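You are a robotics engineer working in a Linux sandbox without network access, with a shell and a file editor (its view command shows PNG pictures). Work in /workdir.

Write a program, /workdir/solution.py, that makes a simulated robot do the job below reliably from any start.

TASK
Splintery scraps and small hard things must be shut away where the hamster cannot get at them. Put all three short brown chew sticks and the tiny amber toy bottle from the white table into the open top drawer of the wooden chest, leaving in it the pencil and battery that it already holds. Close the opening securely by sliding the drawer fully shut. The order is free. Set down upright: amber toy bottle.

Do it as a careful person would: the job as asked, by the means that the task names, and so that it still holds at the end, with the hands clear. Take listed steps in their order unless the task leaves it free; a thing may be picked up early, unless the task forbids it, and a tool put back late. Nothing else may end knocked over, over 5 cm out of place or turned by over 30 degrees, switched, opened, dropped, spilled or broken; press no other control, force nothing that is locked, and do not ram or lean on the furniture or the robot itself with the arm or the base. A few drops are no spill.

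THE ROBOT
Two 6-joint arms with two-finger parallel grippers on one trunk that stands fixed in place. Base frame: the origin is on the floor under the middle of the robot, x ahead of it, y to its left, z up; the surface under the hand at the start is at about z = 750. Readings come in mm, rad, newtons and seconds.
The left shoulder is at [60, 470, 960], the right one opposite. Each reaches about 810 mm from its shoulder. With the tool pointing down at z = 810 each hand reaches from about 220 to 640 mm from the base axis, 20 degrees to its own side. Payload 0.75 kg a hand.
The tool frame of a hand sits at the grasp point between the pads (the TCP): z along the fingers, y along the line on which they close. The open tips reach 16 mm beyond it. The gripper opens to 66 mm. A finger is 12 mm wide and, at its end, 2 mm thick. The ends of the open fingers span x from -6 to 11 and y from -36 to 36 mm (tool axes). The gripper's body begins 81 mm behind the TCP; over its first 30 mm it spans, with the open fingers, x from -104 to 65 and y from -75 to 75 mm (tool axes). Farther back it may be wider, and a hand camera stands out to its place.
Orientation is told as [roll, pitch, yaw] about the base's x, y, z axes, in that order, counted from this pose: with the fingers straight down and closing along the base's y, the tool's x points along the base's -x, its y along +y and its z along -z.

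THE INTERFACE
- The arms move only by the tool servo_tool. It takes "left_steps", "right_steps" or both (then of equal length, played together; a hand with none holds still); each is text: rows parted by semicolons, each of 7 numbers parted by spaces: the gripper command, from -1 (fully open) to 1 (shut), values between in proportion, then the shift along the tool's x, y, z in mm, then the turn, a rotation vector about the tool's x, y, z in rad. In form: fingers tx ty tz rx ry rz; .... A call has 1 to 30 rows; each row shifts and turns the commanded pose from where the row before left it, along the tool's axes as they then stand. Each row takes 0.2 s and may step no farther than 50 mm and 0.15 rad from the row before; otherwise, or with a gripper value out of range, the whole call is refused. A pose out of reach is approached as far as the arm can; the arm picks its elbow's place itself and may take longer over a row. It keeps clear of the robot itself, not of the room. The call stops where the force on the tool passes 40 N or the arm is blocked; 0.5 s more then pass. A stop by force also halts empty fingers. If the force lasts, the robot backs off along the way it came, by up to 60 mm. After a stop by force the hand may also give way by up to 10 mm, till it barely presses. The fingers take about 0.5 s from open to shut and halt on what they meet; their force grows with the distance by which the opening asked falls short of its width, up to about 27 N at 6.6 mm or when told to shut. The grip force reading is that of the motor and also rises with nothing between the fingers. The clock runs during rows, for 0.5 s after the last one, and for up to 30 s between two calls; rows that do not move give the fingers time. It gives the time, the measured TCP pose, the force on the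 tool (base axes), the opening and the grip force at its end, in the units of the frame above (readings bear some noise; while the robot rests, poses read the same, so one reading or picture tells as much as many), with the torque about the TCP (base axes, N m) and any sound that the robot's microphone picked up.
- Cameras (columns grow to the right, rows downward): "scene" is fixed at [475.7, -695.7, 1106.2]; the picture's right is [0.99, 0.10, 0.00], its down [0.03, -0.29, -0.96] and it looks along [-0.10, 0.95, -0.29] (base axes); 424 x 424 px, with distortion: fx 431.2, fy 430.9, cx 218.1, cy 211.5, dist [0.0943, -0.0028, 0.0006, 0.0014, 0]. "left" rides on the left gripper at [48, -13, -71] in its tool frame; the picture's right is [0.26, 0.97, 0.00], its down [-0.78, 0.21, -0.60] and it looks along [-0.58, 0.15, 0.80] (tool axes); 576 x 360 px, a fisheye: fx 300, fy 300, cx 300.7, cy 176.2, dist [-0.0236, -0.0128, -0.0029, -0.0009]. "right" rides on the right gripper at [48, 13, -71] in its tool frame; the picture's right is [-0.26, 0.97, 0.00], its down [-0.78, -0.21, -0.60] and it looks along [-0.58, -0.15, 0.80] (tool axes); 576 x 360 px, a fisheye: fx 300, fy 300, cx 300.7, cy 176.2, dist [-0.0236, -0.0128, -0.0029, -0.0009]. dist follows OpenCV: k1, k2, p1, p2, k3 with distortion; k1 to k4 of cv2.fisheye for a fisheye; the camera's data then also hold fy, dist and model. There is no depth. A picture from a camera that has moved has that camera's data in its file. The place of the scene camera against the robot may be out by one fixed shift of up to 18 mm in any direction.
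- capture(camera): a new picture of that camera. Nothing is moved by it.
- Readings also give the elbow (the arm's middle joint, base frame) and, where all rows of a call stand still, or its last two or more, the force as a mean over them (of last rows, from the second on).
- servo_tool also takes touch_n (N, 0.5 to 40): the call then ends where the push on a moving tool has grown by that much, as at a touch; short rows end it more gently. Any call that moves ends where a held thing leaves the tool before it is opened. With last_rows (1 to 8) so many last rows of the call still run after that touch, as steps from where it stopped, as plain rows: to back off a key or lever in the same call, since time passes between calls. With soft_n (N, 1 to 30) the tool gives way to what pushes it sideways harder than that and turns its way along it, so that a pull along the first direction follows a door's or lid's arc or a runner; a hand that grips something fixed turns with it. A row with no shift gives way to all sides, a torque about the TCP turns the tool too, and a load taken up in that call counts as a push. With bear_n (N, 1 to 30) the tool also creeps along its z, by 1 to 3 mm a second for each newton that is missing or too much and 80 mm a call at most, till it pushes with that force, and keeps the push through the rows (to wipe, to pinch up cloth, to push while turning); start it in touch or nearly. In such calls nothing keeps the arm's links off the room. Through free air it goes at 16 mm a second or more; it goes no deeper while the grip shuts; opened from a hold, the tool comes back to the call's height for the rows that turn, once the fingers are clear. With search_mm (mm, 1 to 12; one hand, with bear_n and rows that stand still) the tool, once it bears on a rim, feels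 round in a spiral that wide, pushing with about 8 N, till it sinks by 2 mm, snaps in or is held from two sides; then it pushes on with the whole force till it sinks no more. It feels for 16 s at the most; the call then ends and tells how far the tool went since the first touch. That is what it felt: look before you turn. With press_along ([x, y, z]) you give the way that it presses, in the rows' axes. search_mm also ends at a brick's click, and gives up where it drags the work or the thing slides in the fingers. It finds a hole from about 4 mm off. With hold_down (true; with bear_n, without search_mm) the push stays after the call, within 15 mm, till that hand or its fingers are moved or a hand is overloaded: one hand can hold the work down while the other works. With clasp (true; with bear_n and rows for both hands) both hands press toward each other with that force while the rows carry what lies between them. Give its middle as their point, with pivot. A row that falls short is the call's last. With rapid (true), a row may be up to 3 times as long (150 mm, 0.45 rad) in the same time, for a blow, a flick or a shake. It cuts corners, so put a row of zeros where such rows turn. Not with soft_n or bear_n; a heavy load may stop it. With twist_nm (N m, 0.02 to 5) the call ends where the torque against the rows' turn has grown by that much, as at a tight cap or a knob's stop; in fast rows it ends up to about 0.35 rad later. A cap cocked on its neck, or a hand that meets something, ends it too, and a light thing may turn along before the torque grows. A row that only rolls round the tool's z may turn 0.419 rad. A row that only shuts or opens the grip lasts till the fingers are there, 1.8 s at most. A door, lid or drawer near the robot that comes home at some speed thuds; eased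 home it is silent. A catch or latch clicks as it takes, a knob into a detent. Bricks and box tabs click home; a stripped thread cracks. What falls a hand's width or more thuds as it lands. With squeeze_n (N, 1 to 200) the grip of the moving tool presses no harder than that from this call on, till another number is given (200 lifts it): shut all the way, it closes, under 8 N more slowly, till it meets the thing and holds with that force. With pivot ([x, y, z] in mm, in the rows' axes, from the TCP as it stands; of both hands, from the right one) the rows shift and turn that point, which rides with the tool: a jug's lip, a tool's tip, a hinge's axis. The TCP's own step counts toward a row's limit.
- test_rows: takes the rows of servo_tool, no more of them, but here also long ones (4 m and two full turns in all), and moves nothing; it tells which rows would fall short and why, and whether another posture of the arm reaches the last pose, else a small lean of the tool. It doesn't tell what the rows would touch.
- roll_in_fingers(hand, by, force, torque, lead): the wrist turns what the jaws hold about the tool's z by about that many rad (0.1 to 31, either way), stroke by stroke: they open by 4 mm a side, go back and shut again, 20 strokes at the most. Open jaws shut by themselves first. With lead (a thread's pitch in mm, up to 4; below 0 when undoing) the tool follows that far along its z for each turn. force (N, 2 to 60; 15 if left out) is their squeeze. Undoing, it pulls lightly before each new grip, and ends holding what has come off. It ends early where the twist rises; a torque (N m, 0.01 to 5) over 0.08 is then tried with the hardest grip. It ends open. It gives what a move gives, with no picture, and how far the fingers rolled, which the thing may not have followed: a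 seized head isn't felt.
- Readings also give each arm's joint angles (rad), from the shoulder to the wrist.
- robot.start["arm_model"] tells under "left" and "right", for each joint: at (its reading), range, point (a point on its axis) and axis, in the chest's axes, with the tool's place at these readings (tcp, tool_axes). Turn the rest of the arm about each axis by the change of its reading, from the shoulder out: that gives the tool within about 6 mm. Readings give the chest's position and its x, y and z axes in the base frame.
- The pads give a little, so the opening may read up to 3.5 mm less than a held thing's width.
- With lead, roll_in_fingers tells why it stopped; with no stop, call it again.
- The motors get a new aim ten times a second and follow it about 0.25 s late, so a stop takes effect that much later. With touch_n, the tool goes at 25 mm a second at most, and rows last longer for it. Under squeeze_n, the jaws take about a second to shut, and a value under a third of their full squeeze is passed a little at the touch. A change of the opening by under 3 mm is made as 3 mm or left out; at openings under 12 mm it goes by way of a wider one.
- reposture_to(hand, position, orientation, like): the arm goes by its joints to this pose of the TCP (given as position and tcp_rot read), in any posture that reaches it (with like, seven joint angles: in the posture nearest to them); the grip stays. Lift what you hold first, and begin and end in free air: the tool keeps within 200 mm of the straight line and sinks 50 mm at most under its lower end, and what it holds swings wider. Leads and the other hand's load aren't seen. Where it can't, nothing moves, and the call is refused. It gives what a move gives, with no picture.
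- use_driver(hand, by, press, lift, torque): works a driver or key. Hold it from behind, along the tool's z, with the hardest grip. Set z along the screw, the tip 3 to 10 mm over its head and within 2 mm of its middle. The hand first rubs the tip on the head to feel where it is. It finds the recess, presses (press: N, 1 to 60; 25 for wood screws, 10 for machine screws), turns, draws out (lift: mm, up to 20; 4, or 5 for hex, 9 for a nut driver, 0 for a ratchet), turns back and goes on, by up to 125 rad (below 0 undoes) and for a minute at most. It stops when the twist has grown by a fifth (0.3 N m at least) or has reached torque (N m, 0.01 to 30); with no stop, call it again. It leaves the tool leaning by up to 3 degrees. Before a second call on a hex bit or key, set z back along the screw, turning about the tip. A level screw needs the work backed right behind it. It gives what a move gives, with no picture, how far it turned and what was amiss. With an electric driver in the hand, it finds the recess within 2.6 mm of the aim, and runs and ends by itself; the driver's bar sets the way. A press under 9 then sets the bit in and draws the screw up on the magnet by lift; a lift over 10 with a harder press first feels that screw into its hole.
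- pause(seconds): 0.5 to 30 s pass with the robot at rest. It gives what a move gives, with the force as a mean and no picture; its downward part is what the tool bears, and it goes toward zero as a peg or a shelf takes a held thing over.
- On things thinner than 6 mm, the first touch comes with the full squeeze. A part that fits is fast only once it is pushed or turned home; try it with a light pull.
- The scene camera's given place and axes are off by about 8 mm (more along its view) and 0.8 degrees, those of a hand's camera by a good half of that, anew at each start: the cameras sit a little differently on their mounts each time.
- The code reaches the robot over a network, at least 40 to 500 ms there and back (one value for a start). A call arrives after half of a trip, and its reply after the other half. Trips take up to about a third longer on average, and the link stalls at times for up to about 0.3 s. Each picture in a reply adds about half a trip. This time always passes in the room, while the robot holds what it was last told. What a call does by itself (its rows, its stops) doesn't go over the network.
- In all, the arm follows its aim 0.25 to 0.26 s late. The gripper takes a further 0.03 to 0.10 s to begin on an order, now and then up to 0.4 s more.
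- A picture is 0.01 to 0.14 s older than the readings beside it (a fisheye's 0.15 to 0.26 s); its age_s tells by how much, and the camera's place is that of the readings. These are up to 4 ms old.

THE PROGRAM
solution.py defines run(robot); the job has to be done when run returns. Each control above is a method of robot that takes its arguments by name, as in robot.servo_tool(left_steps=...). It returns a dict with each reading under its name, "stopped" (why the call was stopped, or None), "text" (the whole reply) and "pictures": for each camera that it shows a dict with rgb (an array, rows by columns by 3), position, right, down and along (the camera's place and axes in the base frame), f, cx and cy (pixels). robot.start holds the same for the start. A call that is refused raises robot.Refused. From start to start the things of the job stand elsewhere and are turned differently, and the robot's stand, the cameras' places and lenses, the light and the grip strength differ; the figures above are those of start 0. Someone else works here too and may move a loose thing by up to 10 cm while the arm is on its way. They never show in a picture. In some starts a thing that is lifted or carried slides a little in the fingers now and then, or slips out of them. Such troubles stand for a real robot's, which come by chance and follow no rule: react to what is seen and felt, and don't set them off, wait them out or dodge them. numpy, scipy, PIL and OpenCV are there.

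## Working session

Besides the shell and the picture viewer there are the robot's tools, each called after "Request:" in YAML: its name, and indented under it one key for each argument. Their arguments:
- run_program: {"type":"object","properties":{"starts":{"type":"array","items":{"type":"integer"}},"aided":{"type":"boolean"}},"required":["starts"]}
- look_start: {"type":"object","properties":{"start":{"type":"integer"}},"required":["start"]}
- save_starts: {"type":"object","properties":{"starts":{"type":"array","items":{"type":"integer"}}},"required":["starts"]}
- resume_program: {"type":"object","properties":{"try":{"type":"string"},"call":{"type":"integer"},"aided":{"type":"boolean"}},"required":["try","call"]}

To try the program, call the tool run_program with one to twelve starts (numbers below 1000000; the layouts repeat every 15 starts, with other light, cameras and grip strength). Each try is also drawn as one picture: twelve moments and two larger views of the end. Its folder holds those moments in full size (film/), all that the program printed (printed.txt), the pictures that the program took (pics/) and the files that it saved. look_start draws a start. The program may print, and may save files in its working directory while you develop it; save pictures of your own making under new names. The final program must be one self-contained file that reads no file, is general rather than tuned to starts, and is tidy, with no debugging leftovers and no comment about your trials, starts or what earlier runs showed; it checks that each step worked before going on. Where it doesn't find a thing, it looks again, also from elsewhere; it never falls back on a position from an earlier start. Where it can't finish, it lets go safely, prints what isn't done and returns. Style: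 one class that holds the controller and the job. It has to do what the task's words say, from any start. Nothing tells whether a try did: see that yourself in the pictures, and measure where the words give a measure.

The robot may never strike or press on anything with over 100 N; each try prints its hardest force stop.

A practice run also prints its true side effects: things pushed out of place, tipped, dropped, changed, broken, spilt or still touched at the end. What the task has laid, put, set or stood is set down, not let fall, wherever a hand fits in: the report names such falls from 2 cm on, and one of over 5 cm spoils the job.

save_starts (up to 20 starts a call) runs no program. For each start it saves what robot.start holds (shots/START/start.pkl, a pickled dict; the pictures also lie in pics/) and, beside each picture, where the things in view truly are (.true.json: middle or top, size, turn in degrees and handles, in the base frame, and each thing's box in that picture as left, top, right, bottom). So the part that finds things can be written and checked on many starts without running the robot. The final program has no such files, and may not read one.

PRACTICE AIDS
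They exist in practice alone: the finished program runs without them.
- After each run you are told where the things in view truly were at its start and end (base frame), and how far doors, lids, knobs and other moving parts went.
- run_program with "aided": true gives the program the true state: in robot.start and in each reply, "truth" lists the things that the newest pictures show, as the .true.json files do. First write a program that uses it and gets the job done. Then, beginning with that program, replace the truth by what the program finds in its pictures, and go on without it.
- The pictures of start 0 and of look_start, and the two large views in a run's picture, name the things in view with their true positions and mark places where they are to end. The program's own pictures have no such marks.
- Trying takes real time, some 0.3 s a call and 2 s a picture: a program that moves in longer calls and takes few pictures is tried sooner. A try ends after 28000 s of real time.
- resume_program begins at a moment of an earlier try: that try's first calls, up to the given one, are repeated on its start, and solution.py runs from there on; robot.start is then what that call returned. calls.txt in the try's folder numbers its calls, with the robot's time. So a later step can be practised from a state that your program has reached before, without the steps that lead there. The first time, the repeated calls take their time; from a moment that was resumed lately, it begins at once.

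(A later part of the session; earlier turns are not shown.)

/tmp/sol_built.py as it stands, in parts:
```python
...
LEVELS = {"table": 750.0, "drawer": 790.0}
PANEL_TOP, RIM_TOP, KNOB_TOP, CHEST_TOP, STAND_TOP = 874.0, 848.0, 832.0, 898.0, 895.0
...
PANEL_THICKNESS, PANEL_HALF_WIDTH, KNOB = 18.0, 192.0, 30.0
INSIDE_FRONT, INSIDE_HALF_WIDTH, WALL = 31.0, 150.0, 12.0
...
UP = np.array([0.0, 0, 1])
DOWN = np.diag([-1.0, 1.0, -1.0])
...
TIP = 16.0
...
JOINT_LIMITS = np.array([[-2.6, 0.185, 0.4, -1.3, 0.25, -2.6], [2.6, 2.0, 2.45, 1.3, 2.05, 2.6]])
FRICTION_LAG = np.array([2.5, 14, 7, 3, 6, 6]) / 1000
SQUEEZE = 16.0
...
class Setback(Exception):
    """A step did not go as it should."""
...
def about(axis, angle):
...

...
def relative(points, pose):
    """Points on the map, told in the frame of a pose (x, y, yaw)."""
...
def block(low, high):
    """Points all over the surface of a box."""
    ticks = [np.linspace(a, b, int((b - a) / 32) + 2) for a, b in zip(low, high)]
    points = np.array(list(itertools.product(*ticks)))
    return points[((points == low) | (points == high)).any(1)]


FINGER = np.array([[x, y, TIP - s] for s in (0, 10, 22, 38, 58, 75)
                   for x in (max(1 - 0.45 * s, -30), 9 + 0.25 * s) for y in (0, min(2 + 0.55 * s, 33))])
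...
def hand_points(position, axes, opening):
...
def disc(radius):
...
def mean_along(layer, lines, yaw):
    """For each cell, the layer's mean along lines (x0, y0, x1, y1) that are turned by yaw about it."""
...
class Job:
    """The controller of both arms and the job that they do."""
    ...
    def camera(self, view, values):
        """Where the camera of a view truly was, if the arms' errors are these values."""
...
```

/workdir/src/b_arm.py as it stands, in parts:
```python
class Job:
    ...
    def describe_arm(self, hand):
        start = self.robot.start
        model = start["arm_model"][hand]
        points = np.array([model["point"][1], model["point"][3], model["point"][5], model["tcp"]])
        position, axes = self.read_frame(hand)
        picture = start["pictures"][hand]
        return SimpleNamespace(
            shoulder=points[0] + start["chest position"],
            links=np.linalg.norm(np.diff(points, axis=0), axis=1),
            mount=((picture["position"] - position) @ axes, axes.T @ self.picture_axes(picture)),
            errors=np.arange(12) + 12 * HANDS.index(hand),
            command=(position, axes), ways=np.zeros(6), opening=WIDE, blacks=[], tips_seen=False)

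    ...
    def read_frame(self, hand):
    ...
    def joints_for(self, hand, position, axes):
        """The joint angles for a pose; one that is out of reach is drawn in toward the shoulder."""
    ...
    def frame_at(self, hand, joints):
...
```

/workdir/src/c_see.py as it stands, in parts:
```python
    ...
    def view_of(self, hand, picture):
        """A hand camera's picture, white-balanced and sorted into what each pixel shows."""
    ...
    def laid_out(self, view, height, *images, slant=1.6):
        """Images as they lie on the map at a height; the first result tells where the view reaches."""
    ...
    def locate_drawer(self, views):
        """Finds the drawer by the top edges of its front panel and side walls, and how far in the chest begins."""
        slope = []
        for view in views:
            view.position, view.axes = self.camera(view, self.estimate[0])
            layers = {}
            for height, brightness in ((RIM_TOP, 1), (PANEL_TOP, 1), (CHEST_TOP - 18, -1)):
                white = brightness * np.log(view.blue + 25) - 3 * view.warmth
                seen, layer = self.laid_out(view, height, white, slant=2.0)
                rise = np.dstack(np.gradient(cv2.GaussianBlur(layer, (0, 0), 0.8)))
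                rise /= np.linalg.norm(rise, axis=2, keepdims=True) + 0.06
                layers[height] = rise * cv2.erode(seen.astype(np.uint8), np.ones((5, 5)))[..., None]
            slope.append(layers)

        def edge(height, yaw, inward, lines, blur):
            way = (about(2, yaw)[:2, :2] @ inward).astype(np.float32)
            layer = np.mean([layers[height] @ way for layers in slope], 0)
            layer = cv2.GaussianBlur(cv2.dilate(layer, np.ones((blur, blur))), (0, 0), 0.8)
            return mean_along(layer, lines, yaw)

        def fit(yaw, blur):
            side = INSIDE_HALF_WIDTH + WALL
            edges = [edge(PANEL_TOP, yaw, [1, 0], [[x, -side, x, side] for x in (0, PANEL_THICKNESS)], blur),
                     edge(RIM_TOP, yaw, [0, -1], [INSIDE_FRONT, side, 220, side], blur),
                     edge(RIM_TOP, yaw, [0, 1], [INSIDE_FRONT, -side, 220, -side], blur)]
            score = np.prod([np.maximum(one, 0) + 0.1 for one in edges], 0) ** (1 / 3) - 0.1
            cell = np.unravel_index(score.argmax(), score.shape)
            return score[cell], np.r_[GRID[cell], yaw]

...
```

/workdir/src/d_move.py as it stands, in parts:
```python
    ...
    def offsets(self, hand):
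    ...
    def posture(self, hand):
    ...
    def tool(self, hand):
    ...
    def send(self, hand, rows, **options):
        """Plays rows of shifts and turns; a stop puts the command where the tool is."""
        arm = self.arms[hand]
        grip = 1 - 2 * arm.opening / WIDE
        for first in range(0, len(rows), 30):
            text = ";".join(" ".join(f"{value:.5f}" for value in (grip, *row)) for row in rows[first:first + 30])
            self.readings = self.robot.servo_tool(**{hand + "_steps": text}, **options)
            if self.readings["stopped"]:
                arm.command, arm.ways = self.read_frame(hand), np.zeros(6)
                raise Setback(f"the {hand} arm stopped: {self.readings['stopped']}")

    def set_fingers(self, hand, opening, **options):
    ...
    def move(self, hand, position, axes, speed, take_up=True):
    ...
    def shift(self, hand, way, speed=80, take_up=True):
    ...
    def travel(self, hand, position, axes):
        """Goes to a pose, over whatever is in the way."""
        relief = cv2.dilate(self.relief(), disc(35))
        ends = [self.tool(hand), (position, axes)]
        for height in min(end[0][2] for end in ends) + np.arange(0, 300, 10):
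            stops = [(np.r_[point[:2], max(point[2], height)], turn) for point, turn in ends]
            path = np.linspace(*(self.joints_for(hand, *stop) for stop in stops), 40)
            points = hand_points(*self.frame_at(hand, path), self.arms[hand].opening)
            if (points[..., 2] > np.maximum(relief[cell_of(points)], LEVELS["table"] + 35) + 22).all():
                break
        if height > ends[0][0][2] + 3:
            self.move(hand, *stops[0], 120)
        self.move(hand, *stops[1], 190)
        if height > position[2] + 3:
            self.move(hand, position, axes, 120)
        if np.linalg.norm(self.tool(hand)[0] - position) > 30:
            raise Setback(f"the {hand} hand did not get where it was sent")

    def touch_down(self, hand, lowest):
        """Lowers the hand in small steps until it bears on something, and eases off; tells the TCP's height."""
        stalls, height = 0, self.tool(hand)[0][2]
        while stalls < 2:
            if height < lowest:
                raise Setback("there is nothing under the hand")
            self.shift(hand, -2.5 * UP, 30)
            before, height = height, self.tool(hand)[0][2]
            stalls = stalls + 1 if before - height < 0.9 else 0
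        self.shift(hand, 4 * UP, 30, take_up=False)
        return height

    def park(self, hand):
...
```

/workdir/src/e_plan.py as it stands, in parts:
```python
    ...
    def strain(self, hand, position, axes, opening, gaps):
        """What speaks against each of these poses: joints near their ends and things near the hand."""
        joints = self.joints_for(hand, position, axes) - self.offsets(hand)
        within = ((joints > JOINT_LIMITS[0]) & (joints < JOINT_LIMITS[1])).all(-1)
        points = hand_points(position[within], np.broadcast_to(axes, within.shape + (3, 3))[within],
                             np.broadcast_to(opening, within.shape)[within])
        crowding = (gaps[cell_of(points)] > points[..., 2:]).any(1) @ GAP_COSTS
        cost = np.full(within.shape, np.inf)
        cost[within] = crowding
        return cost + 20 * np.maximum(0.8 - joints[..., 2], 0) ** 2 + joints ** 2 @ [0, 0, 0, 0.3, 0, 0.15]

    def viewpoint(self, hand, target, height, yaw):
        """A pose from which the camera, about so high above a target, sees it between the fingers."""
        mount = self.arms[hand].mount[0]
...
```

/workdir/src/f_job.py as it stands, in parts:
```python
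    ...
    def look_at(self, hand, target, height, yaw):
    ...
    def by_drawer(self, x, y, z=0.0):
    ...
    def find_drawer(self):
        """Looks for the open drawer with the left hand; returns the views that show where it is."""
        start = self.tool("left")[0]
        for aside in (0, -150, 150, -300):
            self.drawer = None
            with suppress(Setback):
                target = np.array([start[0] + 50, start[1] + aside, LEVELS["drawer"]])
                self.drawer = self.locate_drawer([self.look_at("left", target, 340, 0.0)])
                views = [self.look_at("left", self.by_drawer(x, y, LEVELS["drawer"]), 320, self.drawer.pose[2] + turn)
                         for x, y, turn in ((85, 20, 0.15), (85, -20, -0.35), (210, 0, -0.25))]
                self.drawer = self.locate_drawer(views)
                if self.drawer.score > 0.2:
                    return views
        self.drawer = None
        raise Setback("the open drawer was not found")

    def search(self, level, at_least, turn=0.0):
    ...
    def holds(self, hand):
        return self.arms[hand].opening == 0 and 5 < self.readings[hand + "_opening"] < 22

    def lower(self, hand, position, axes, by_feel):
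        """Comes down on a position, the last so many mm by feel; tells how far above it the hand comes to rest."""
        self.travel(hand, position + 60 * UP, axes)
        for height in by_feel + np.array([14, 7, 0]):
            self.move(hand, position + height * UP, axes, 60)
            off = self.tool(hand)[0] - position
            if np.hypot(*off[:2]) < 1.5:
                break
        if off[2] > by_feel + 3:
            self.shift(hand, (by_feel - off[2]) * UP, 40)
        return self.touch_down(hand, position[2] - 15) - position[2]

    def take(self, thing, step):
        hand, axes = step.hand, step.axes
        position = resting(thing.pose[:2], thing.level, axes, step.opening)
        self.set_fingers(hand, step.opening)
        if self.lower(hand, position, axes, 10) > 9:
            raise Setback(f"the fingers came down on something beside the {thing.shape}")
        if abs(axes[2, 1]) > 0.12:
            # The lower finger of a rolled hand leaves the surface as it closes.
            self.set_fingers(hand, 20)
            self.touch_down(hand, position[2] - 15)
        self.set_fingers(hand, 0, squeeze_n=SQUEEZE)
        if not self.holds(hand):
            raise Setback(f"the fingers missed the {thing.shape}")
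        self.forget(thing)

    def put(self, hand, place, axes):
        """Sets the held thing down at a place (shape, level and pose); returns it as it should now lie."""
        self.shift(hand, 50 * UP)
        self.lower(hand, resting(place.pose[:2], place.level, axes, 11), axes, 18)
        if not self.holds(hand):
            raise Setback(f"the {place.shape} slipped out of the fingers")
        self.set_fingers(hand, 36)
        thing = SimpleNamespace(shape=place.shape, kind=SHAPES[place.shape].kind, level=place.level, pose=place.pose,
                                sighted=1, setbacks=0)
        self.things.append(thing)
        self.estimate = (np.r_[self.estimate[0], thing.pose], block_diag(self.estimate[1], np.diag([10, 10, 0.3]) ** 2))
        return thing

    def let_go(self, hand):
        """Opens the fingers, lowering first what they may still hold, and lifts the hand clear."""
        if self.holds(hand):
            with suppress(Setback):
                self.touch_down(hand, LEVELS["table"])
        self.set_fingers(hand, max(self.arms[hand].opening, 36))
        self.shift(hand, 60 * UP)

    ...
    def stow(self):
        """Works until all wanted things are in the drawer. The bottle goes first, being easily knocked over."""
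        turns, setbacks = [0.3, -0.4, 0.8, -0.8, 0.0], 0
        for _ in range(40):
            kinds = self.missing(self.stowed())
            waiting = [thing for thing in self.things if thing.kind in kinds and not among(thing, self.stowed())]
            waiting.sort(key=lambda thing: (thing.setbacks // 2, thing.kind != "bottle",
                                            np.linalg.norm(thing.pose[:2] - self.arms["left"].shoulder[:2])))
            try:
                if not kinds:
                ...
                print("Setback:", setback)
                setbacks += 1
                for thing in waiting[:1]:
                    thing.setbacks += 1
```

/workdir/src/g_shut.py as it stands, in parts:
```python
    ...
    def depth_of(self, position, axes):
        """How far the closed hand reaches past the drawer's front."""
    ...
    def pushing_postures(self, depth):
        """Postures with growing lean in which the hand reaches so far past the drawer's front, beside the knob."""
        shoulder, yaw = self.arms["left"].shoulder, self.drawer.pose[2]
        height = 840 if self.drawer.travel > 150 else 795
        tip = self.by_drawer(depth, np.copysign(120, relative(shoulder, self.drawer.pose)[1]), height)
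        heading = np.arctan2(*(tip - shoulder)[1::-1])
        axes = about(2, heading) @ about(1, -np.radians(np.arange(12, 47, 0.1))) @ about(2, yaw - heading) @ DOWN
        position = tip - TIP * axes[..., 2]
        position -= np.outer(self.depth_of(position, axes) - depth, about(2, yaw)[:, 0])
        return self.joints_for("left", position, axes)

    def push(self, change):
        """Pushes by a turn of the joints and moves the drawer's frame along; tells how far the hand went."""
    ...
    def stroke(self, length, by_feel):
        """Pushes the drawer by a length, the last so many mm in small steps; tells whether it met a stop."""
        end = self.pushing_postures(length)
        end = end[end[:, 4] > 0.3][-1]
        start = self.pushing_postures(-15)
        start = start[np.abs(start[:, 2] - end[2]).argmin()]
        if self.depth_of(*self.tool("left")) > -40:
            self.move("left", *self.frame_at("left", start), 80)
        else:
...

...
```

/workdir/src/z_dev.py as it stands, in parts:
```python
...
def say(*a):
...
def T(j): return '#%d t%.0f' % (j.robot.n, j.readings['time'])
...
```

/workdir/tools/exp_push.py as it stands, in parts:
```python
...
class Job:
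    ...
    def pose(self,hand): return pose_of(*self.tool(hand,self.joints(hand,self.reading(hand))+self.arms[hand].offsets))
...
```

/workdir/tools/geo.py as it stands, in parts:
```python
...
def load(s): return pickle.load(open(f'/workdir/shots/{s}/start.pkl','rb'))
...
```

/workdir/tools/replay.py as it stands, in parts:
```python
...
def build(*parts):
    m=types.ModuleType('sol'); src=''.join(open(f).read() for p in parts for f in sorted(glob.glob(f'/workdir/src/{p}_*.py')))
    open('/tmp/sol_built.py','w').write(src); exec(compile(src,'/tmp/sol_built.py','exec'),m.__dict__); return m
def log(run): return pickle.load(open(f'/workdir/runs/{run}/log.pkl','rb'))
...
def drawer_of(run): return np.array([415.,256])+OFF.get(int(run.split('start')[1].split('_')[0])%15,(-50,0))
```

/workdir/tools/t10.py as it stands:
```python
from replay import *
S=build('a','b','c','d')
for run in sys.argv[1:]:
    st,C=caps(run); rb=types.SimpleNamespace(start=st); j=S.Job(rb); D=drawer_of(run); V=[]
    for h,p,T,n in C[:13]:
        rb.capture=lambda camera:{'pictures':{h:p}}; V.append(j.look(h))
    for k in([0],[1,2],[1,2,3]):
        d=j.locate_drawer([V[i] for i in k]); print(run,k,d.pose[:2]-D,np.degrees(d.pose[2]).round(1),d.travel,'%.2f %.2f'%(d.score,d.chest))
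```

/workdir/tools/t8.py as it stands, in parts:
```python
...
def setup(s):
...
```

View /workdir/view/m.png

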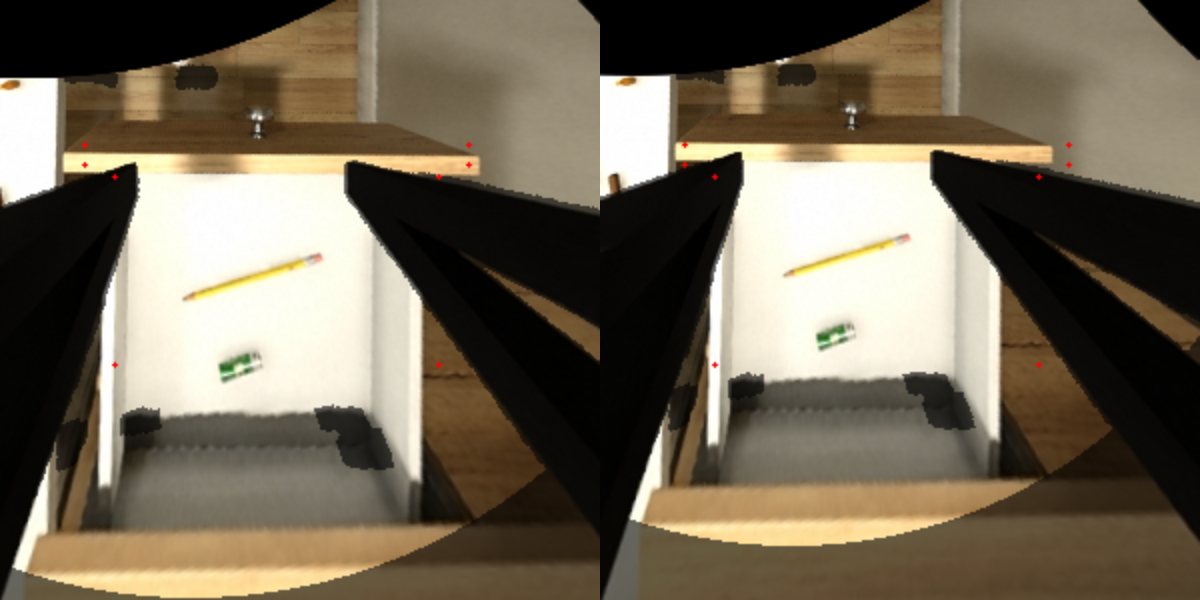

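```bash
cd /workdir; python3 - <<'E'
import re
p='src/c_see.py'; s=open(p).read()
s=s.replace('''        slope = []
        for view in views:
            view.position, view.axes = self.camera(view, self.estimate[0])
            layers = {}
''','''        slope, wood = [], []
        for view in views:
            view.position, view.axes = self.camera(view, self.estimate[0])
            wood.append(np.prod(self.laid_out(view, PANEL_TOP, ~view.plain, slant=2.0), 0, np.float32))
            layers = {}
''')
s=s.replace('''            edges = [edge(PANEL_TOP, yaw, [1, 0], [[x, -side, x, side] for x in (0, PANEL_THICKNESS)], blur),
                     edge(RIM_TOP, yaw, [0, -1], [INSIDE_FRONT, side, 220, side], blur),
                     edge(RIM_TOP, yaw, [0, 1], [INSIDE_FRONT, -side, 220, -side], blur)]
            score = np.prod([np.maximum(one, 0) + 0.1 for one in edges], 0) ** (1 / 3) - 0.1
''','''            signs = [mean_along(np.mean(wood, 0), [PANEL_THICKNESS / 2, -side, PANEL_THICKNESS / 2, side], yaw),
                     edge(PANEL_TOP, yaw, [1, 0], [[x, -side, x, side] for x in (0, PANEL_THICKNESS)], blur),
                     edge(RIM_TOP, yaw, [0, -1], [INSIDE_FRONT, side, 220, side], blur),
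                     edge(RIM_TOP, yaw, [0, 1], [INSIDE_FRONT, -side, 220, -side], blur)]
            score = np.prod([np.maximum(sign, 0) + 0.1 for sign in signs], 0) ** (1 / 4) - 0.1
''')
open(p,'w').write(s)
E
python3 tools/t10.py 013_start7 013_start2 013_start3 013_start5 013_start8 013_start9 012_start0 012_start2
cat > tools/t15.py <<'E'
# drawer from the start picture alone
from replay import *
S=build('a','b','c','d')
from multiprocessing import Pool
def f(s):
    st=pickle.load(open(f'/workdir/shots/{s}/start.pkl','rb')); j=S.Job(types.SimpleNamespace(start=st))
    v=j.view_of('left',st['pictures']['left']); d=j.locate_drawer([v])
    return '%d %s %.1f %.2f'%(s,(d.pose[:2]-drawer_of('start%d'%s)).round(),np.degrees(d.pose[2]),d.score)
print(' | '.join(map(f,range(60))))
E
nproc; time python3 tools/t15.py
```

```text
013_start7 [0] [-1.  2.] 1.0 347.0 0.38 0.62
013_start7 [1, 2] [5. 2.] 1.5 339.0 0.27 0.62
013_start7 [1, 2, 3] [153.   8.] 0.0 213.0 0.26 0.46
013_start2 [0] [-25.  -6.] 2.0 359.0 0.32 0.45
013_start2 [1, 2] [-1.  0.] 0.0 340.0 0.53 0.58
013_start2 [1, 2, 3] [-1.  0.] 0.0 343.0 0.46 0.61
013_start3 [0] [-19.   4.] 0.0 353.0 0.48 0.50
013_start3 [1, 2] [-3.  4.] 0.0 333.0 0.59 0.39
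013_start3 [1, 2, 3] [-3.  4.] 0.0 334.0 0.50 0.46
013_start5 [0] [5. 2.] 1.0 367.0 0.52 0.47
013_start5 [1, 2] [3. 2.] 1.0 341.0 0.56 0.58
013_start5 [1, 2, 3] [3. 2.] 1.0 343.0 0.50 0.60
013_start8 [0] [-11.  -6.] 0.0 363.0 0.46 0.51
013_start8 [1, 2] [ 3. -4.] -1.0 347.0 0.61 0.57
013_start8 [1, 2, 3] [ 5. -4.] -0.5 345.0 0.53 0.62
013_start9 [0] [ 5. -6.] -0.5 357.0 0.32 0.00
013_start9 [1, 2] [ 5. -4.] 0.0 383.0 0.48 0.41
013_start9 [1, 2, 3] [ 5. -4.] 0.5 347.0 0.46 0.44
012_start0 [0] [5. 0.] -0.5 339.0 0.56 0.39
012_start0 [1, 2] [5. 0.] 0.0 339.0 0.61 0.55
012_start0 [1, 2, 3] [5. 0.] 0.0 339.0 0.55 0.37
012_start2 [0] [-25.  -6.] 2.0 361.0 0.32 0.46
012_start2 [1, 2] [-1.  0.] 0.0 340.0 0.52 0.59
012_start2 [1, 2, 3] [-1.  0.] 0.5 341.0 0.41 0.52
2
0 [ 7. 16.] -7.5 0.44 | 1 [-15.  44.] -1.5 0.29 | 2 [-23. -14.] 2.0 0.41 | 3 [ 7. 26.] -3.0 0.43 | 4 [-11. -22.] 0.0 0.56 | 5 [ 5. -6.] 1.0 0.30 | 6 [  1. -12.] 2.0 0.35 | 7 [ 3. -8.] -0.5 0.53 | 8 [3. 8.] -0.5 0.41 | 9 [ 1. -6.] -1.0 0.26 | 10 [  3. -30.] 2.5 0.52 | 11 [ -9. -86.] -2.0 0.34 | 12 [-3.  8.] -5.5 0.37 | 13 [-3. 26.] 2.5 0.38 | 14 [315.  76.] 4.5 0.30 | 15 [-5. -6.] -2.0 0.35 | 16 [-13. -38.] -2.0 0.28 | 17 [ 7. 24.] 0.5 0.35 | 18 [ 7. 12.] -2.0 0.44 | 19 [ -9. -22.] 1.0 0.37 | 20 [-11.  -8.] -2.0 0.23 | 21 [-33.  10.] 2.0 0.37 | 22 [1. 0.] -5.5 0.49 | 23 [-13.   6.] 0.0 0.37 | 24 [13. 38.] -6.0 0.34 | 25 [-11. -20.] 2.0 0.36 | 26 [ -7. -66.] -1.0 0.40 | 27 [17. 12.] -2.0 0.36 | 28 [-1. 30.] 2.0 0.39 | 29 [-7. 48.] 3.5 0.35 | 30 [-3. -8.] -1.0 0.28 | 31 [-11.  20.] -2.5 0.38 | 32 [ 11. -62.] 2.5 0.22 | 33 [ 5. 12.] -4.0 0.32 | 34 [-13. -18.] -2.0 0.54 | 35 [-7.  0.] -1.0 0.29 | 36 [-27. -66.] 0.0 0.37 | 37 [ 7. -8.] -1.0 0.56 | 38 [ 1. 12.] -1.5 0.44 | 39 [ 5. 34.] -14.0 0.29 | 40 [-15.  10.] 3.0 0.34 |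 41 [-11. -20.] -2.0 0.58 | 42 [-13.  20.] -1.0 0.28 | 43 [-5. 30.] 2.5 0.31 | 44 [  7. -44.] 6.0 0.40 | 45 [ -3. -16.] -2.0 0.28 | 46 [-129.  -14.] 12.0 0.36 | 47 [ 3. -4.] 0.5 0.42 | 48 [335.  62.] -6.0 0.33 | 49 [-7.  8.] 1.5 0.34 | 50 [-5.  0.] 0.5 0.36 | 51 [-13.  10.] 3.0 0.35 | 52 [  3. -12.] -2.0 0.31 | 53 [ 5. 32.] -1.5 0.37 | 54 [3. 2.] -2.0 0.33 | 55 [-15. -36.] -2.0 0.40 | 56 [329. 108.] 4.5 0.26 | 57 [3. 2.] -2.5 0.31 | 58 [-5. 32.] 1.5 0.39 | 59 [-11.  34.] 4.0 0.41
real	1m23.399s
user	1m22.312s
sys	0m1.510s
```

```bash
cd /workdir; python3 - <<'E'
p='src/c_see.py'; s=open(p).read()
s=s.replace('''        slope, wood = [], []
''','''        slope, tints = [], []
''')
s=s.replace('''            wood.append(np.prod(self.laid_out(view, PANEL_TOP, ~view.plain, slant=2.0), 0, np.float32))
''','''            seen, plain = self.laid_out(view, PANEL_TOP, view.plain, slant=2.0)
            tints.append(seen * (1 - 2 * plain))
''')
s=s.replace('''            slope.append(layers)

''','''            slope.append(layers)
        wood = np.mean(tints, 0)

''')
s=s.replace('''            signs = [mean_along(np.mean(wood, 0), [PANEL_THICKNESS / 2, -side, PANEL_THICKNESS / 2, side], yaw),
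''','''            signs = [(mean_along(wood, [9, -side, 9, side], yaw) - mean_along(wood, [32, -140, 32, 140], yaw)) / 2,
''')
open(p,'w').write(s)
E
python3 tools/t10.py 013_start7 013_start2 013_start3 013_start5 013_start8 013_start9 012_start0 012_start2 & python3 tools/t15.py; wait
```

```text
0 [ 7. 16.] -7.5 0.44 | 1 [ 3. 40.] -9.5 0.26 | 2 [-21. -12.] 1.0 0.37 | 3 [ 7. 26.] -3.0 0.42 | 4 [-11. -22.] 0.0 0.56 | 5 [ 5. -6.] 1.0 0.30 | 6 [  1. -12.] 2.0 0.35 | 7 [ 3. -8.] -0.5 0.53 | 8 [3. 8.] -0.5 0.41 | 9 [ 1. -6.] -1.0 0.26 | 10 [  3. -30.] 2.5 0.52 | 11 [ -9. -86.] -2.0 0.33 | 12 [-3.  8.] -5.5 0.35 | 13 [-3. 26.] 2.5 0.36 | 14 [-3.  0.] 4.0 0.27 | 15 [-5. -6.] -2.5 0.33 | 16 [-13. -38.] -2.0 0.24 | 17 [ 7. 24.] 0.5 0.35 | 18 [ 7. 12.] -2.0 0.43 | 19 [ -9. -22.] 1.0 0.37 | 20 [ 15. -24.] 10.0 0.25 | 21 [-13.  12.] 2.0 0.35 | 22 [1. 0.] -5.5 0.49 | 23 [ 5. 34.] -0.5 0.34 | 24 [13. 38.] -6.0 0.35 | 25 [-11. -20.] 2.0 0.35 | 26 [ -7. -66.] -1.0 0.40 | 27 [15. 12.] -2.0 0.35 | 28 [-1. 30.] 2.0 0.39 | 29 [-7. 48.] 3.5 0.34 | 30 [-3. -8.] -1.0 0.27 | 31 [-11.  20.] -3.0 0.36 | 32 [ 11. -62.] 2.5 0.23 | 33 [ -3. -26.] -7.0 0.31 | 34 [-13. -18.] -2.0 0.54 | 35 [-7.  0.] -1.0 0.29 | 36 [-19.  -6.] -3.5 0.35 | 37 [ 7. -8.] -1.0 0.56 | 38 [ 1. 12.] -1.5 0.44 | 39 [ 5. 36.] -5.0 0.28 | 40 [-15.  10.] 3.0 0.33 | 41 [-11. -20.] -2.0 0.58 | 42 [-13.  14.] 1.0 0.27 | 43 [-5. 30.] 2.5 0.29 | 44 [-1. 36.] 6.0 0.40 | 45 [ -3. -16.] -2.0 0.27 | 46 [15. 50.] -11.5 0.35 | 47 [ 3. -4.] 0.5 0.42 | 48 [15.  8.] 4.0 0.34 | 49 [-7.  8.] 1.5 0.34 | 50 [-5.  0.] 0.0 0.36 | 51 [-13.  10.] 3.0 0.33 | 52 [ 21. -16.] -0.5 0.39 | 53 [ 3. 30.] -0.5 0.35 | 54 [3. 2.] -2.0 0.29 | 55 [-15. -34.] -2.5 0.40 | 56 [ 71. -14.] 0.0 0.21 | 57 [3. 2.] -2.5 0.32 | 58 [-3. 30.] 2.0 0.37 | 59 [-11.  34.] 4.0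 0.41
013_start7 [0] [-1.  2.] 1.0 347.0 0.36 0.62
013_start7 [1, 2] [53.  6.] 0.0 290.0 0.30 0.62
013_start7 [1, 2, 3] [57.  4.] 1.0 287.0 0.28 0.63
013_start2 [0] [-3. -2.] 0.5 339.0 0.30 0.45
013_start2 [1, 2] [-1.  0.] 0.0 340.0 0.52 0.58
013_start2 [1, 2, 3] [-1.  0.] 0.0 343.0 0.45 0.61
013_start3 [0] [-1.  4.] 0.0 335.0 0.42 0.50
013_start3 [1, 2] [-3.  4.] 0.0 333.0 0.59 0.39
013_start3 [1, 2, 3] [-3.  4.] 0.0 334.0 0.50 0.46
013_start5 [0] [5. 2.] 1.0 367.0 0.55 0.47
013_start5 [1, 2] [3. 4.] 0.0 343.0 0.55 0.57
013_start5 [1, 2, 3] [3. 4.] 0.0 343.0 0.49 0.59
013_start8 [0] [ 5. -6.] -0.5 347.0 0.45 0.51
013_start8 [1, 2] [ 5. -4.] -1.0 345.0 0.60 0.57
013_start8 [1, 2, 3] [ 5. -4.] -0.5 345.0 0.52 0.62
013_start9 [0] [ 5. -8.] 0.0 363.0 0.32 0.00
013_start9 [1, 2] [ 5. -4.] 0.0 383.0 0.48 0.41
013_start9 [1, 2, 3] [ 5. -4.] 0.5 347.0 0.45 0.44
012_start0 [0] [5. 0.] -0.5 339.0 0.56 0.39
012_start0 [1, 2] [5. 0.] 0.0 339.0 0.60 0.55
012_start0 [1, 2, 3] [5. 0.] 0.0 339.0 0.54 0.37
012_start2 [0] [-3. -4.] 1.5 339.0 0.30 0.46
012_start2 [1, 2] [-1.  0.] 0.0 340.0 0.51 0.59
012_start2 [1, 2, 3] [-1.  0.] 0.5 341.0 0.43 0.52
```

```bash
cd /workdir; python3 - <<'E'
def sub(p,a,b):
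    s=open(p).read(); assert s.count(a)==1,(p,a,s.count(a)); open(p,'w').write(s.replace(a,b))
# --- arm / state
sub('src/b_arm.py','''        self.drawer = None
''','''        self.drawer = None
        self.aim, self.bad_aims = None, []
''')
# --- moves
sub('src/d_move.py','''        """Plays rows of shifts and turns; a stop puts the command where the tool is."""''',
'''        """Plays rows of shifts and turns. Where the arm is stopped or falls short, its command stays there too."""''')
sub('src/d_move.py','''            if self.readings["stopped"]:
                arm.command, arm.ways = self.read_frame(hand), np.zeros(6)
                raise Setback(f"the {hand} arm stopped: {self.readings['stopped']}")
''','''            stopped = self.readings["stopped"]
            if stopped or "out of reach" in self.readings["text"]:
                arm.ways = arm.ways * (not stopped)
                joints = self.joints_for(hand, *self.read_frame(hand))
                arm.command = self.frame_at(hand, joints + FRICTION_LAG * arm.ways)
                raise Setback(stopped or f"the {hand} arm fell short")
''')
sub('src/d_move.py','''        relief = cv2.dilate(self.relief(), disc(35))
''','''        self.aim = (hand, position, axes)
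        relief = cv2.dilate(self.relief(), disc(35))
''')
sub('src/d_move.py','''        if height > position[2] + 3:
            self.move(hand, position, axes, 120)
        if np.linalg.norm(self.tool(hand)[0] - position) > 30:
            raise Setback(f"the {hand} hand did not get where it was sent")
''','''        if np.linalg.norm(self.tool(hand)[0] - stops[1][0]) > 15:
            self.move(hand, *stops[1], 80)
        if height > position[2] + 3:
            self.move(hand, position, axes, 120)
        if np.linalg.norm(self.tool(hand)[0] - position) > 30:
            raise Setback(f"the {hand} hand did not get where it was sent")
''')
sub('src/d_move.py','''    def touch_down(self, hand, lowest):
        """Lowers the hand in small steps until it bears on something, and eases off; tells the TCP's height."""
        stalls, height = 0, self.tool(hand)[0][2]
        while stalls < 2:
            if height < lowest:
                raise Setback("there is nothing under the hand")
            self.shift(hand, -2.5 * UP, 30)
            before, height = height, self.tool(hand)[0][2]
            stalls = stalls + 1 if before - height < 0.9 else 0
        self.shift(hand, 4 * UP, 30, take_up=False)
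        return height
''','''    def touch_down(self, hand, expected):
        """Lowers the hand in small steps until it bears on something, and eases off; tells the TCP's height.

        Friction alone can hold the arm for some steps, so a halt that comes early has to last longer.
        """
        stalls, height = 0, self.tool(hand)[0][2]
        likely = min(height - 3.5, expected + 5)
        while stalls < (2 if height < likely else 5):
            if height < expected - 15:
                raise Setback("there is nothing under the hand")
            self.shift(hand, -2.5 * UP, 30)
            before, height = height, self.tool(hand)[0][2]
            stalls = stalls + 1 if before - height < 0.9 else 0
        self.shift(hand, (2.5 * stalls - 1) * UP, 30, take_up=False)
        return height

    def lift_off(self, hand):
        """Raises the hand until it has just left what it rests on."""
        rest = self.tool(hand)[0][2]
        for step in [6] + [2] * 14:
            self.shift(hand, step * UP, 30, take_up=False)
            if self.tool(hand)[0][2] > rest + 1.5:
                break
        self.arms[hand].ways = np.sign(self.joints_for(hand, *self.arms[hand].command) - self.posture(hand)
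                                       + self.offsets(hand))
''')
sub('src/e_plan.py','''        """What speaks against each of these poses: joints near their ends and things near the hand."""''',
'''        """What speaks against each of these poses: joints near their ends, things near the hand, past setbacks."""''')
sub('src/e_plan.py','''        cost[within] = crowding
''','''        cost[within] = crowding
        for bad_hand, bad_position, bad_axes in self.bad_aims:
            alike = np.sum(axes * bad_axes, (-2, -1)) > 1 + 2 * np.cos(0.2)
            cost += 6 * (bad_hand == hand) * alike * (np.linalg.norm((position - bad_position)[..., :2], axis=-1) < 30)
''')
# --- job
sub('src/f_job.py','''                self.drawer = self.locate_drawer([self.look_at("left", target, 340, 0.0)])
                views = [self.look_at("left", self.by_drawer(x, y, LEVELS["drawer"]), 320, self.drawer.pose[2] + turn)
                         for x, y, turn in ((85, 20, 0.15), (85, -20, -0.35), (210, 0, -0.25))]
                self.drawer = self.locate_drawer(views)
                if self.drawer.score > 0.2:
                    return views
''','''                self.drawer = self.locate_drawer([self.look_at("left", target, 340, 0.0)])
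                for _ in range(3):
                    rough = self.drawer.pose
                    views = [self.look_at("left", self.by_drawer(x, y, LEVELS["drawer"]), 320, rough[2] + turn)
                             for x, y, turn in ((85, 20, 0.15), (85, -20, -0.35), (210, 0, -0.25))]
                    self.drawer = self.locate_drawer(views)
                    if self.drawer.score > 0.33 and np.linalg.norm((self.drawer.pose - rough)[:2]) < 30:
                        return views
''')
sub('src/f_job.py','''        return self.arms[hand].opening == 0 and 5 < self.readings[hand + "_opening"] < 22''',
'''        return self.arms[hand].opening == 0 and self.readings[hand + "_opening"] > 4''')
sub('src/f_job.py','''    def lower(self, hand, position, axes, by_feel):''','''    def lower(self, hand, position, axes, by_feel, tolerance):''')
sub('src/f_job.py','''            if np.hypot(*off[:2]) < 1.5:
                break
        if off[2] > by_feel + 3:
            self.shift(hand, (by_feel - off[2]) * UP, 40)
        return self.touch_down(hand, position[2] - 15) - position[2]
''','''            if np.hypot(*off[:2]) < tolerance:
                break
        if np.hypot(*off[:2]) > tolerance + 6:
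            raise Setback(f"the {hand} hand does not come down where it should")
        if off[2] > by_feel + 3:
            self.shift(hand, (by_feel - off[2]) * UP, 40)
        return self.touch_down(hand, position[2]) - position[2]
''')
sub('src/f_job.py','''        if self.lower(hand, position, axes, 10) > 9:''','''        if self.lower(hand, position, axes, 10, 1.5 if thing.shape == "bottle" else 2.5) > 9:''')
sub('src/f_job.py','''            self.touch_down(hand, position[2] - 15)
        self.set_fingers(hand, 0, squeeze_n=SQUEEZE)
        if not self.holds(hand):
            raise Setback(f"the {thing.shape}")''' .replace('f"the {thing.shape}"','f"the fingers missed the {thing.shape}"'),'''            self.touch_down(hand, position[2])
        elif thing.shape == "bottle" or thing.setbacks:
            # A finger that slides along the table may catch on its edge.
            self.lift_off(hand)
        if not 7 < self.set_fingers(hand, 0, squeeze_n=SQUEEZE) < 16:
            raise Setback(f"the fingers missed the {thing.shape}")''')
sub('src/f_job.py','''axes, 11), axes, 18)''','''axes, 11), axes, 18, 4)''')
sub('src/f_job.py','''                self.touch_down(hand, LEVELS["table"])
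''','''                self.touch_down(hand, LEVELS["table"] + TIP)
''')
sub('src/f_job.py','''                setbacks += 1
                for thing''','''                setbacks += 1
                self.bad_aims.append(self.aim)
                for thing''')
sub('src/z_dev.py','''lambda j, r, h, p, a, x: say(T(j), 'touch\'''','''lambda j, r, h, p, a, *x: say(T(j), 'touch\'''')
E
cat > tools/t16.py <<'E'
from t8 import *
S=build('a','b','c','d','e','f','g')
import t8; t8.S=S
np.set_printoptions(precision=2)
for s in map(int,sys.argv[1:]):
    j,D=setup(s); print('layout',s,D)
    for _ in range(9):
        left=j.drawer.travel
        length=(left - 42) / np.ceil((left - 42) / 65) if left>60 else left+14
        start,end=j.stroke_postures(length)
        o=[]
        for q in (start,end):
            p,a=j.frame_at('left',q); o.append('%s lean %3.0f'%(q,np.degrees(np.arctan2(a[:2,2]@[np.cos(q[0]),np.sin(q[0])],-a[2,2]))))
        print('  left %3.0f len %2.0f'%(left,length),*o)
        if left<=60: break
        j.drawer.pose[0]+=length-8; j.drawer.travel-=length-8
E
python3 - <<'E'
def sub(p,a,b):
    s=open(p).read(); assert s.count(a)==1,(p,a,s.count(a)); open(p,'w').write(s.replace(a,b))
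p='/workdir/src/g_shut.py'
sub(p,'np.arange(12, 47, 0.1)','np.arange(-5, 47, 0.1)')
sub(p,'''        return self.joints_for("left", position, axes)
''','''        joints = self.joints_for("left", position, axes)
        joints = joints[(joints[:, 2] < JOINT_LIMITS[1, 2]) & (abs(joints[:, 3]) < 1) & (joints[:, 4] > 0.4)]
        if not len(joints):
            raise Setback("the drawer's front is out of reach")
        return joints

    def stroke_postures(self, length):
        """Where a stroke begins and where it ends, with as nearly the same bend of the elbow as can be."""
        end = self.pushing_postures(length)[-1]
        starts = self.pushing_postures(-15)
        return starts[np.abs(starts[:, 2] - end[2]).argmin()], end
''')
sub(p,'''        end = self.pushing_postures(length)
        end = end[end[:, 4] > 0.3][-1]
        start = self.pushing_postures(-15)
        start = start[np.abs(start[:, 2] - end[2]).argmin()]
''','''        start, end = self.stroke_postures(length)
''')
E
python3 tools/t16.py 0 2 8 5 9
```

```text
layout 0 [415. 256.]
  left 340 len 60 [-0.28  1.23  1.92  0.    0.82 -0.28] lean   3 [-0.22  1.17  1.92 -0.    0.4  -0.22] lean  24
  left 288 len 62 [-0.24  1.11  1.75  0.    0.84 -0.24] lean   5 [-0.2   1.05  1.75 -0.    0.4  -0.2 ] lean  27
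  left 235 len 64 [-0.21  0.99  1.56  0.    0.86 -0.21] lean   8 [-0.18  0.93  1.57 -0.    0.4  -0.18] lean  30
  left 179 len 46 [-0.19  0.9   1.43  0.    0.76 -0.19] lean  16 [-0.17  0.84  1.43 -0.    0.4  -0.17] lean  33
  left 141 len 50 [-0.18  0.71  1.23  0.    0.86 -0.18] lean  11 [-0.15  0.64  1.23 -0.    0.4  -0.15] lean  33
  left 100 len 58 [-0.16  0.59  1.03  0.    0.9  -0.16] lean  13 [-0.14  0.52  1.02 -0.    0.4  -0.14] lean  38
  left  50 len 64 [-0.15  0.44  0.74  0.    0.95 -0.15] lean  18 [-0.13  0.35  0.74 -0.    0.4  -0.13] lean  44
layout 2 [365. 256.]
  left 340 len 60 [-0.32  1.34  2.08  0.    0.81 -0.32] lean   1 [-0.25  1.29  2.08  0.    0.4  -0.25] lean  22
  left 288 len 62 [-0.28  1.22  1.91  0.    0.83 -0.28] lean   3 [-0.22  1.16  1.91 -0.    0.4  -0.22] lean  24
  left 235 len 64 [-0.24  1.1   1.73  0.    0.85 -0.24] lean   5 [-0.2   1.04  1.73 -0.    0.4  -0.2 ] lean  27
  left 179 len 46 [-0.21  1.01  1.61  0.    0.76 -0.21] lean  12 [-0.18  0.96  1.61 -0.    0.4  -0.18] lean  30
  left 141 len 50 [-0.2   0.81  1.42  0.    0.88 -0.2 ] lean   5 [-0.17  0.75  1.42 -0.    0.4  -0.17] lean  29
  left 100 len 58 [-0.18  0.71  1.23  0.    0.92 -0.18] lean   7 [-0.15  0.64  1.23 -0.    0.4  -0.15] lean  33
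  left  50 len 64 [-0.17  0.58  1.    0.    0.95 -0.17] lean  11 [-0.14  0.5   1.   -0.    0.4  -0.14] lean  38
layout 8 [315. 106.]
  left 340 len 60 [-0.81  1.29  2.02  0.    0.71 -0.81] lean   7 [-0.66  1.24  2.02  0.    0.4  -0.67] lean  22
  left 288 len 62 [-0.71  1.19  1.88  0.    0.75 -0.71] lean   8 [-0.59  1.14  1.88  0.    0.4  -0.59] lean  25
  left 235 len 64 [-0.62  1.08  1.72  0.    0.79 -0.63] lean   9 [-0.52  1.03  1.72  0.    0.4  -0.52] lean  27
  left 179 len 46 [-0.55  1.    1.6   0.    0.72 -0.55] lean  14 [-0.49  0.95  1.6  -0.    0.4  -0.48] lean  30
  left 141 len 50 [-0.53  0.81  1.43  0.    0.82 -0.53] lean   8 [-0.45  0.76  1.43 -0.    0.4  -0.45] lean  29
  left 100 len 58 [-0.49  0.72  1.26  0.    0.87 -0.49] lean   9 [-0.42  0.66  1.26 -0.    0.4  -0.41] lean  32
  left  50 len 64 [-0.44  0.6   1.04  0.    0.91 -0.45] lean  12 [-0.38  0.53  1.04 -0.    0.4  -0.38] lean  37
layout 5 [265.  56.]
  left 340 len 60 [-1.02  1.29  2.03  0.01  0.64 -1.02] lean  11 [-0.85  1.25  2.03  0.02  0.4  -0.87] lean  22
  left 288 len 62 [-0.9   1.21  1.91  0.    0.68 -0.9 ] lean  10 [-0.76  1.16  1.91  0.01  0.4  -0.76] lean  24
  left 235 len 64 [-0.8   1.11  1.77  0.    0.73 -0.8 ] lean  10 [-0.67  1.06  1.77  0.01  0.4  -0.68] lean  27
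  left 179 len 46 [-0.7   1.04  1.66  0.    0.68 -0.71] lean  15 [-0.62  0.99  1.66  0.    0.4  -0.62] lean  28
  left 141 len 50 [-0.68  0.85  1.51  0.01  0.77 -0.68] lean   8 [-0.58  0.81  1.51  0.    0.4  -0.58] lean  27
  left 100 len 58 [-0.62  0.77  1.34  0.    0.84 -0.63] lean   9 [-0.53  0.71  1.34 -0.    0.4  -0.53] lean  30
  left  50 len 64 [-0.57  0.66  1.15  0.    0.89 -0.57] lean  11 [-0.48  0.59  1.15 -0.    0.4  -0.48] lean  35
layout 9 [415. 506.]
  left 340 len 60 [-0.25  1.23  1.93  0.    0.82 -0.25] lean   3 [-0.2   1.18  1.93 -0.    0.4  -0.2 ] lean  24
  left 288 len 62 [-0.22  1.12  1.76  0.    0.84 -0.22] lean   5 [-0.18  1.06  1.76 -0.    0.4  -0.18] lean  27
  left 235 len 64 [-0.19  1.    1.57  0.    0.86 -0.19] lean   8 [-0.16  0.93  1.57 -0.    0.4  -0.16] lean  30
  left 179 len 46 [-0.17  0.91  1.44  0.    0.76 -0.17] lean  16 [-0.15  0.85  1.44 -0.    0.4  -0.15] lean  33
  left 141 len 50 [-0.16  0.71  1.24  0.    0.86 -0.16] lean  10 [-0.14  0.65  1.24 -0.    0.4  -0.14] lean  33
  left 100 len 58 [-0.15  0.6   1.03  0.    0.91 -0.15] lean  13 [-0.13  0.52  1.03 -0.    0.4  -0.13] lean  38
  left  50 len 64 [-0.13  0.44  0.75  0.    0.95 -0.13] lean  18 [-0.12  0.35  0.75 -0.    0.4  -0.12] lean  44
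```

```bash
cd /workdir; sed -i 's/(joints\[:, 4\] > 0.4)\]/(joints[:, 4] > 0.3)]/' src/g_shut.py; cat > tools/t17.py <<'E'
from t8 import *
import t8
src=open('/workdir/src/g_shut.py').read()
for H in (785,795,805,815,825):
    S=build('a','b','c','d','e','f','g'); t8.S=S
    code=open('/tmp/sol_built.py').read().replace('else 795','else %d'%H).replace('/ 32) + 2','/ 4) + 2').replace('for s in (0, 10, 22, 38, 58, 75)','for s in range(0,97,2)')
    exec(code,S.__dict__); o=[]
    for s in (0,2,8,5):
        j,D=setup(s); j.drawer.pose[0]+=290; j.drawer.travel=50
        a,b=j.stroke_postures(64); c=[]
        for q in np.linspace(a,b,200):
            p,R=j.frame_at('left',q)
            if j.depth_of(p,R)>50: break
            P=S.hand_points(p,R,0.0); x=P[:,0]-(D[0]+327); 
            c.append(np.hypot(np.maximum(-x,0),np.maximum(np.maximum(P[:,2]-898,880-P[:,2]),0)).min())
        o.append('%d: %.0f (bend %.2f)'%(s,min(c),b[2]))
    print(H,*o)
E
python3 tools/t17.py
```

```text
785 0: 2 (bend 0.79) 2: 0 (bend 1.05) 8: 0 (bend 1.09) 5: 0 (bend 1.20)
795 0: 10 (bend 0.79) 2: 5 (bend 1.06) 8: 0 (bend 1.10) 5: 0 (bend 1.21)
805 0: 11 (bend 0.80) 2: 6 (bend 1.07) 8: 2 (bend 1.11) 5: 0 (bend 1.22)
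815 0: 8 (bend 0.80) 2: 3 (bend 1.08) 8: 0 (bend 1.12) 5: 0 (bend 1.23)
825 0: 5 (bend 0.80) 2: 2 (bend 1.09) 8: 0 (bend 1.13) 5: 0 (bend 1.24)
```

```bash
cd /workdir; python3 - <<'E'
import pickle
st=pickle.load(open('shots/0/start.pkl','rb')); print(st['arm_model']['left']['range'])
def sub(p,a,b):
    s=open(p).read(); assert s.count(a)==1,(p,a,s.count(a)); open(p,'w').write(s.replace(a,b))
p='/workdir/src/g_shut.py'
sub(p,'''        """Postures with growing lean in which the hand reaches so far past the drawer's front, beside the knob."""
        shoulder, yaw = self.arms["left"].shoulder, self.drawer.pose[2]
        height = 840 if self.drawer.travel > 150 else 795
        tip = self.by_drawer(depth, np.copysign(120, relative(shoulder, self.drawer.pose)[1]), height)
        heading = np.arctan2(*(tip - shoulder)[1::-1])
        axes = about(2, heading) @ about(1, -np.radians(np.arange(-5, 47, 0.1))) @ about(2, yaw - heading) @ DOWN
''','''        """Postures with growing lean in which the hand reaches so far past the drawer's front, beside the knob.

        Near the chest the hand leans far, to stay clear of its top, and a little aside, to keep the wrist bent.
        """
        shoulder, yaw = self.arms["left"].shoulder, self.drawer.pose[2]
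        height, lean = (830, 35) if self.drawer.travel > 110 else (810, 55)
        tip = self.by_drawer(depth, np.copysign(120, relative(shoulder, self.drawer.pose)[1]), height)
        heading = np.arctan2(*(tip - shoulder)[1::-1])
        heading += np.copysign(0.3, yaw - heading)
        axes = about(2, heading) @ about(1, -np.radians(np.arange(-5, lean, 0.1))) @ about(2, yaw - heading) @ DOWN
''')
sub(p,'''(abs(joints[:, 3]) < 1) & (joints[:, 4] > 0.3)]''','''(abs(joints[:, 3]) < 1.4) & (joints[:, 4] > 0.35)]''')
E
sed -i "s/replace('else 795','else %d'%H)/replace('(810, 55)','(%d, 55)'%H)/" tools/t17.py; python3 tools/t17.py; python3 tools/t16.py 0 2 5 9
```

```text
[[-3.05433, 3.05433], [-1.81514, 1.22173], [0.0, 0.0], [0.03491, 3.10669], [-3.05433, 3.05433], [-1.8326, 2.19911], [-3.05433, 3.05433]]
785 0: 8 (bend 0.84) 2: 1 (bend 1.07) 8: 5 (bend 1.11) 5: 0 (bend 1.21)
795 0: 16 (bend 0.86) 2: 9 (bend 1.09) 8: 13 (bend 1.13) 5: 8 (bend 1.22)
805 0: 18 (bend 0.86) 2: 10 (bend 1.10) 8: 8 (bend 1.14) 5: 5 (bend 1.24)
815 0: 13 (bend 0.87) 2: 7 (bend 1.11) 8: 7 (bend 1.15) 5: 4 (bend 1.25)
825 0: 9 (bend 0.87) 2: 5 (bend 1.13) 8: 5 (bend 1.17) 5: 2 (bend 1.26)
layout 0 [415. 256.]
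  left 340 len 60 [-0.29  1.22  1.96  0.03  0.77 -0.32] lean   4 [-0.31  1.15  1.96  0.54  0.35 -0.78] lean  26
  left 288 len 62 [-0.26  1.11  1.8   0.05  0.77 -0.3 ] lean   6 [-0.29  1.03  1.8   0.61  0.35 -0.82] lean  29
  left 235 len 64 [-0.24  0.99  1.61  0.07  0.8  -0.29] lean   9 [-0.26  0.91  1.61  0.65  0.36 -0.82] lean  33
  left 179 len 46 [-0.23  0.88  1.43  0.13  0.76 -0.31] lean  15 [-0.25  0.81  1.43  0.54  0.43 -0.68] lean  33
  left 141 len 50 [-0.21  0.76  1.22  0.1   0.89 -0.26] lean  13 [-0.23  0.7   1.22  0.44  0.52 -0.55] lean  33
  left 100 len 58 [-0.21  0.66  1.13  0.19  0.74 -0.33] lean  21 [-0.23  0.55  1.13  0.95  0.35 -1.03] lean  45
  left  50 len 64 [-0.2   0.51  0.87  0.21  0.8  -0.32] lean  25 [-0.23  0.38  0.86  1.11  0.36 -1.15] lean  53
layout 2 [365. 256.]
  left 340 len 60 [-0.34  1.33  2.11  0.01  0.77 -0.34] lean   1 [-0.34  1.26  2.11  0.49  0.35 -0.77] lean  23
  left 288 len 62 [-0.29  1.22  1.95  0.03  0.78 -0.31] lean   3 [-0.31  1.14  1.95  0.55  0.35 -0.79] lean  26
  left 235 len 64 [-0.26  1.1   1.78  0.05  0.79 -0.29] lean   6 [-0.28  1.02  1.78  0.62  0.35 -0.82] lean  30
  left 179 len 46 [-0.25  1.01  1.66  0.15  0.67 -0.35] lean  15 [-0.27  0.94  1.66  0.68  0.35 -0.85] lean  33
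  left 141 len 50 [-0.23  0.91  1.48  0.12  0.77 -0.3 ] lean  14 [-0.25  0.83  1.48  0.56  0.41 -0.71] lean  33
  left 100 len 58 [-0.22  0.78  1.33  0.13  0.76 -0.3 ] lean  15 [-0.24  0.68  1.33  0.81  0.35 -0.93] lean  39
  left  50 len 64 [-0.21  0.65  1.11  0.17  0.79 -0.3 ] lean  19 [-0.23  0.54  1.11  0.97  0.35 -1.06] lean  46
layout 5 [265.  56.]
  left 340 len 60 [-1.07  1.27  2.06  0.14  0.59 -1.18] lean  11 [-0.93  1.22  2.06  0.51  0.35 -1.39] lean  24
  left 288 len 62 [-0.94  1.19  1.94  0.12  0.64 -1.03] lean  11 [-0.83  1.13  1.94  0.55  0.35 -1.31] lean  26
  left 235 len 64 [-0.84  1.11  1.8   0.12  0.67 -0.92] lean  12 [-0.75  1.04  1.8   0.6   0.35 -1.28] lean  29
  left 179 len 46 [-0.76  1.03  1.71  0.19  0.6  -0.9 ] lean  17 [-0.71  0.97  1.71  0.65  0.35 -1.27] lean  31
  left 141 len 50 [-0.7   0.95  1.58  0.18  0.66 -0.82] lean  17 [-0.66  0.89  1.58  0.63  0.38 -1.19] lean  33
  left 100 len 58 [-0.65  0.83  1.43  0.16  0.7  -0.76] lean  16 [-0.61  0.75  1.43  0.74  0.35 -1.25] lean  36
  left  50 len 64 [-0.6   0.72  1.25  0.17  0.73 -0.71] lean  19 [-0.57  0.63  1.24  0.86  0.35 -1.3 ] lean  41
layout 9 [415. 506.]
  left 340 len 60 [-0.26  1.23  1.97  0.03  0.77 -0.28] lean   3 [-0.29  1.15  1.97  0.54  0.35 -0.76] lean  26
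  left 288 len 62 [-0.24  1.12  1.81  0.05  0.77 -0.27] lean   6 [-0.27  1.04  1.81  0.61  0.35 -0.8 ] lean  29
  left 235 len 64 [-0.22  1.    1.62  0.07  0.8  -0.26] lean   9 [-0.25  0.91  1.62  0.66  0.36 -0.81] lean  33
  left 179 len 46 [-0.21  0.89  1.44  0.13  0.76 -0.29] lean  15 [-0.23  0.82  1.44  0.54  0.42 -0.67] lean  33
  left 141 len 50 [-0.19  0.77  1.23  0.1   0.88 -0.24] lean  13 [-0.21  0.7   1.23  0.44  0.51 -0.54] lean  33
  left 100 len 58 [-0.19  0.66  1.14  0.19  0.74 -0.31] lean  21 [-0.22  0.56  1.14  0.94  0.35 -1.02] lean  45
  left  50 len 64 [-0.18  0.51  0.87  0.21  0.79 -0.3 ] lean  25 [-0.21  0.39  0.88  1.12  0.36 -1.15] lean  53
```

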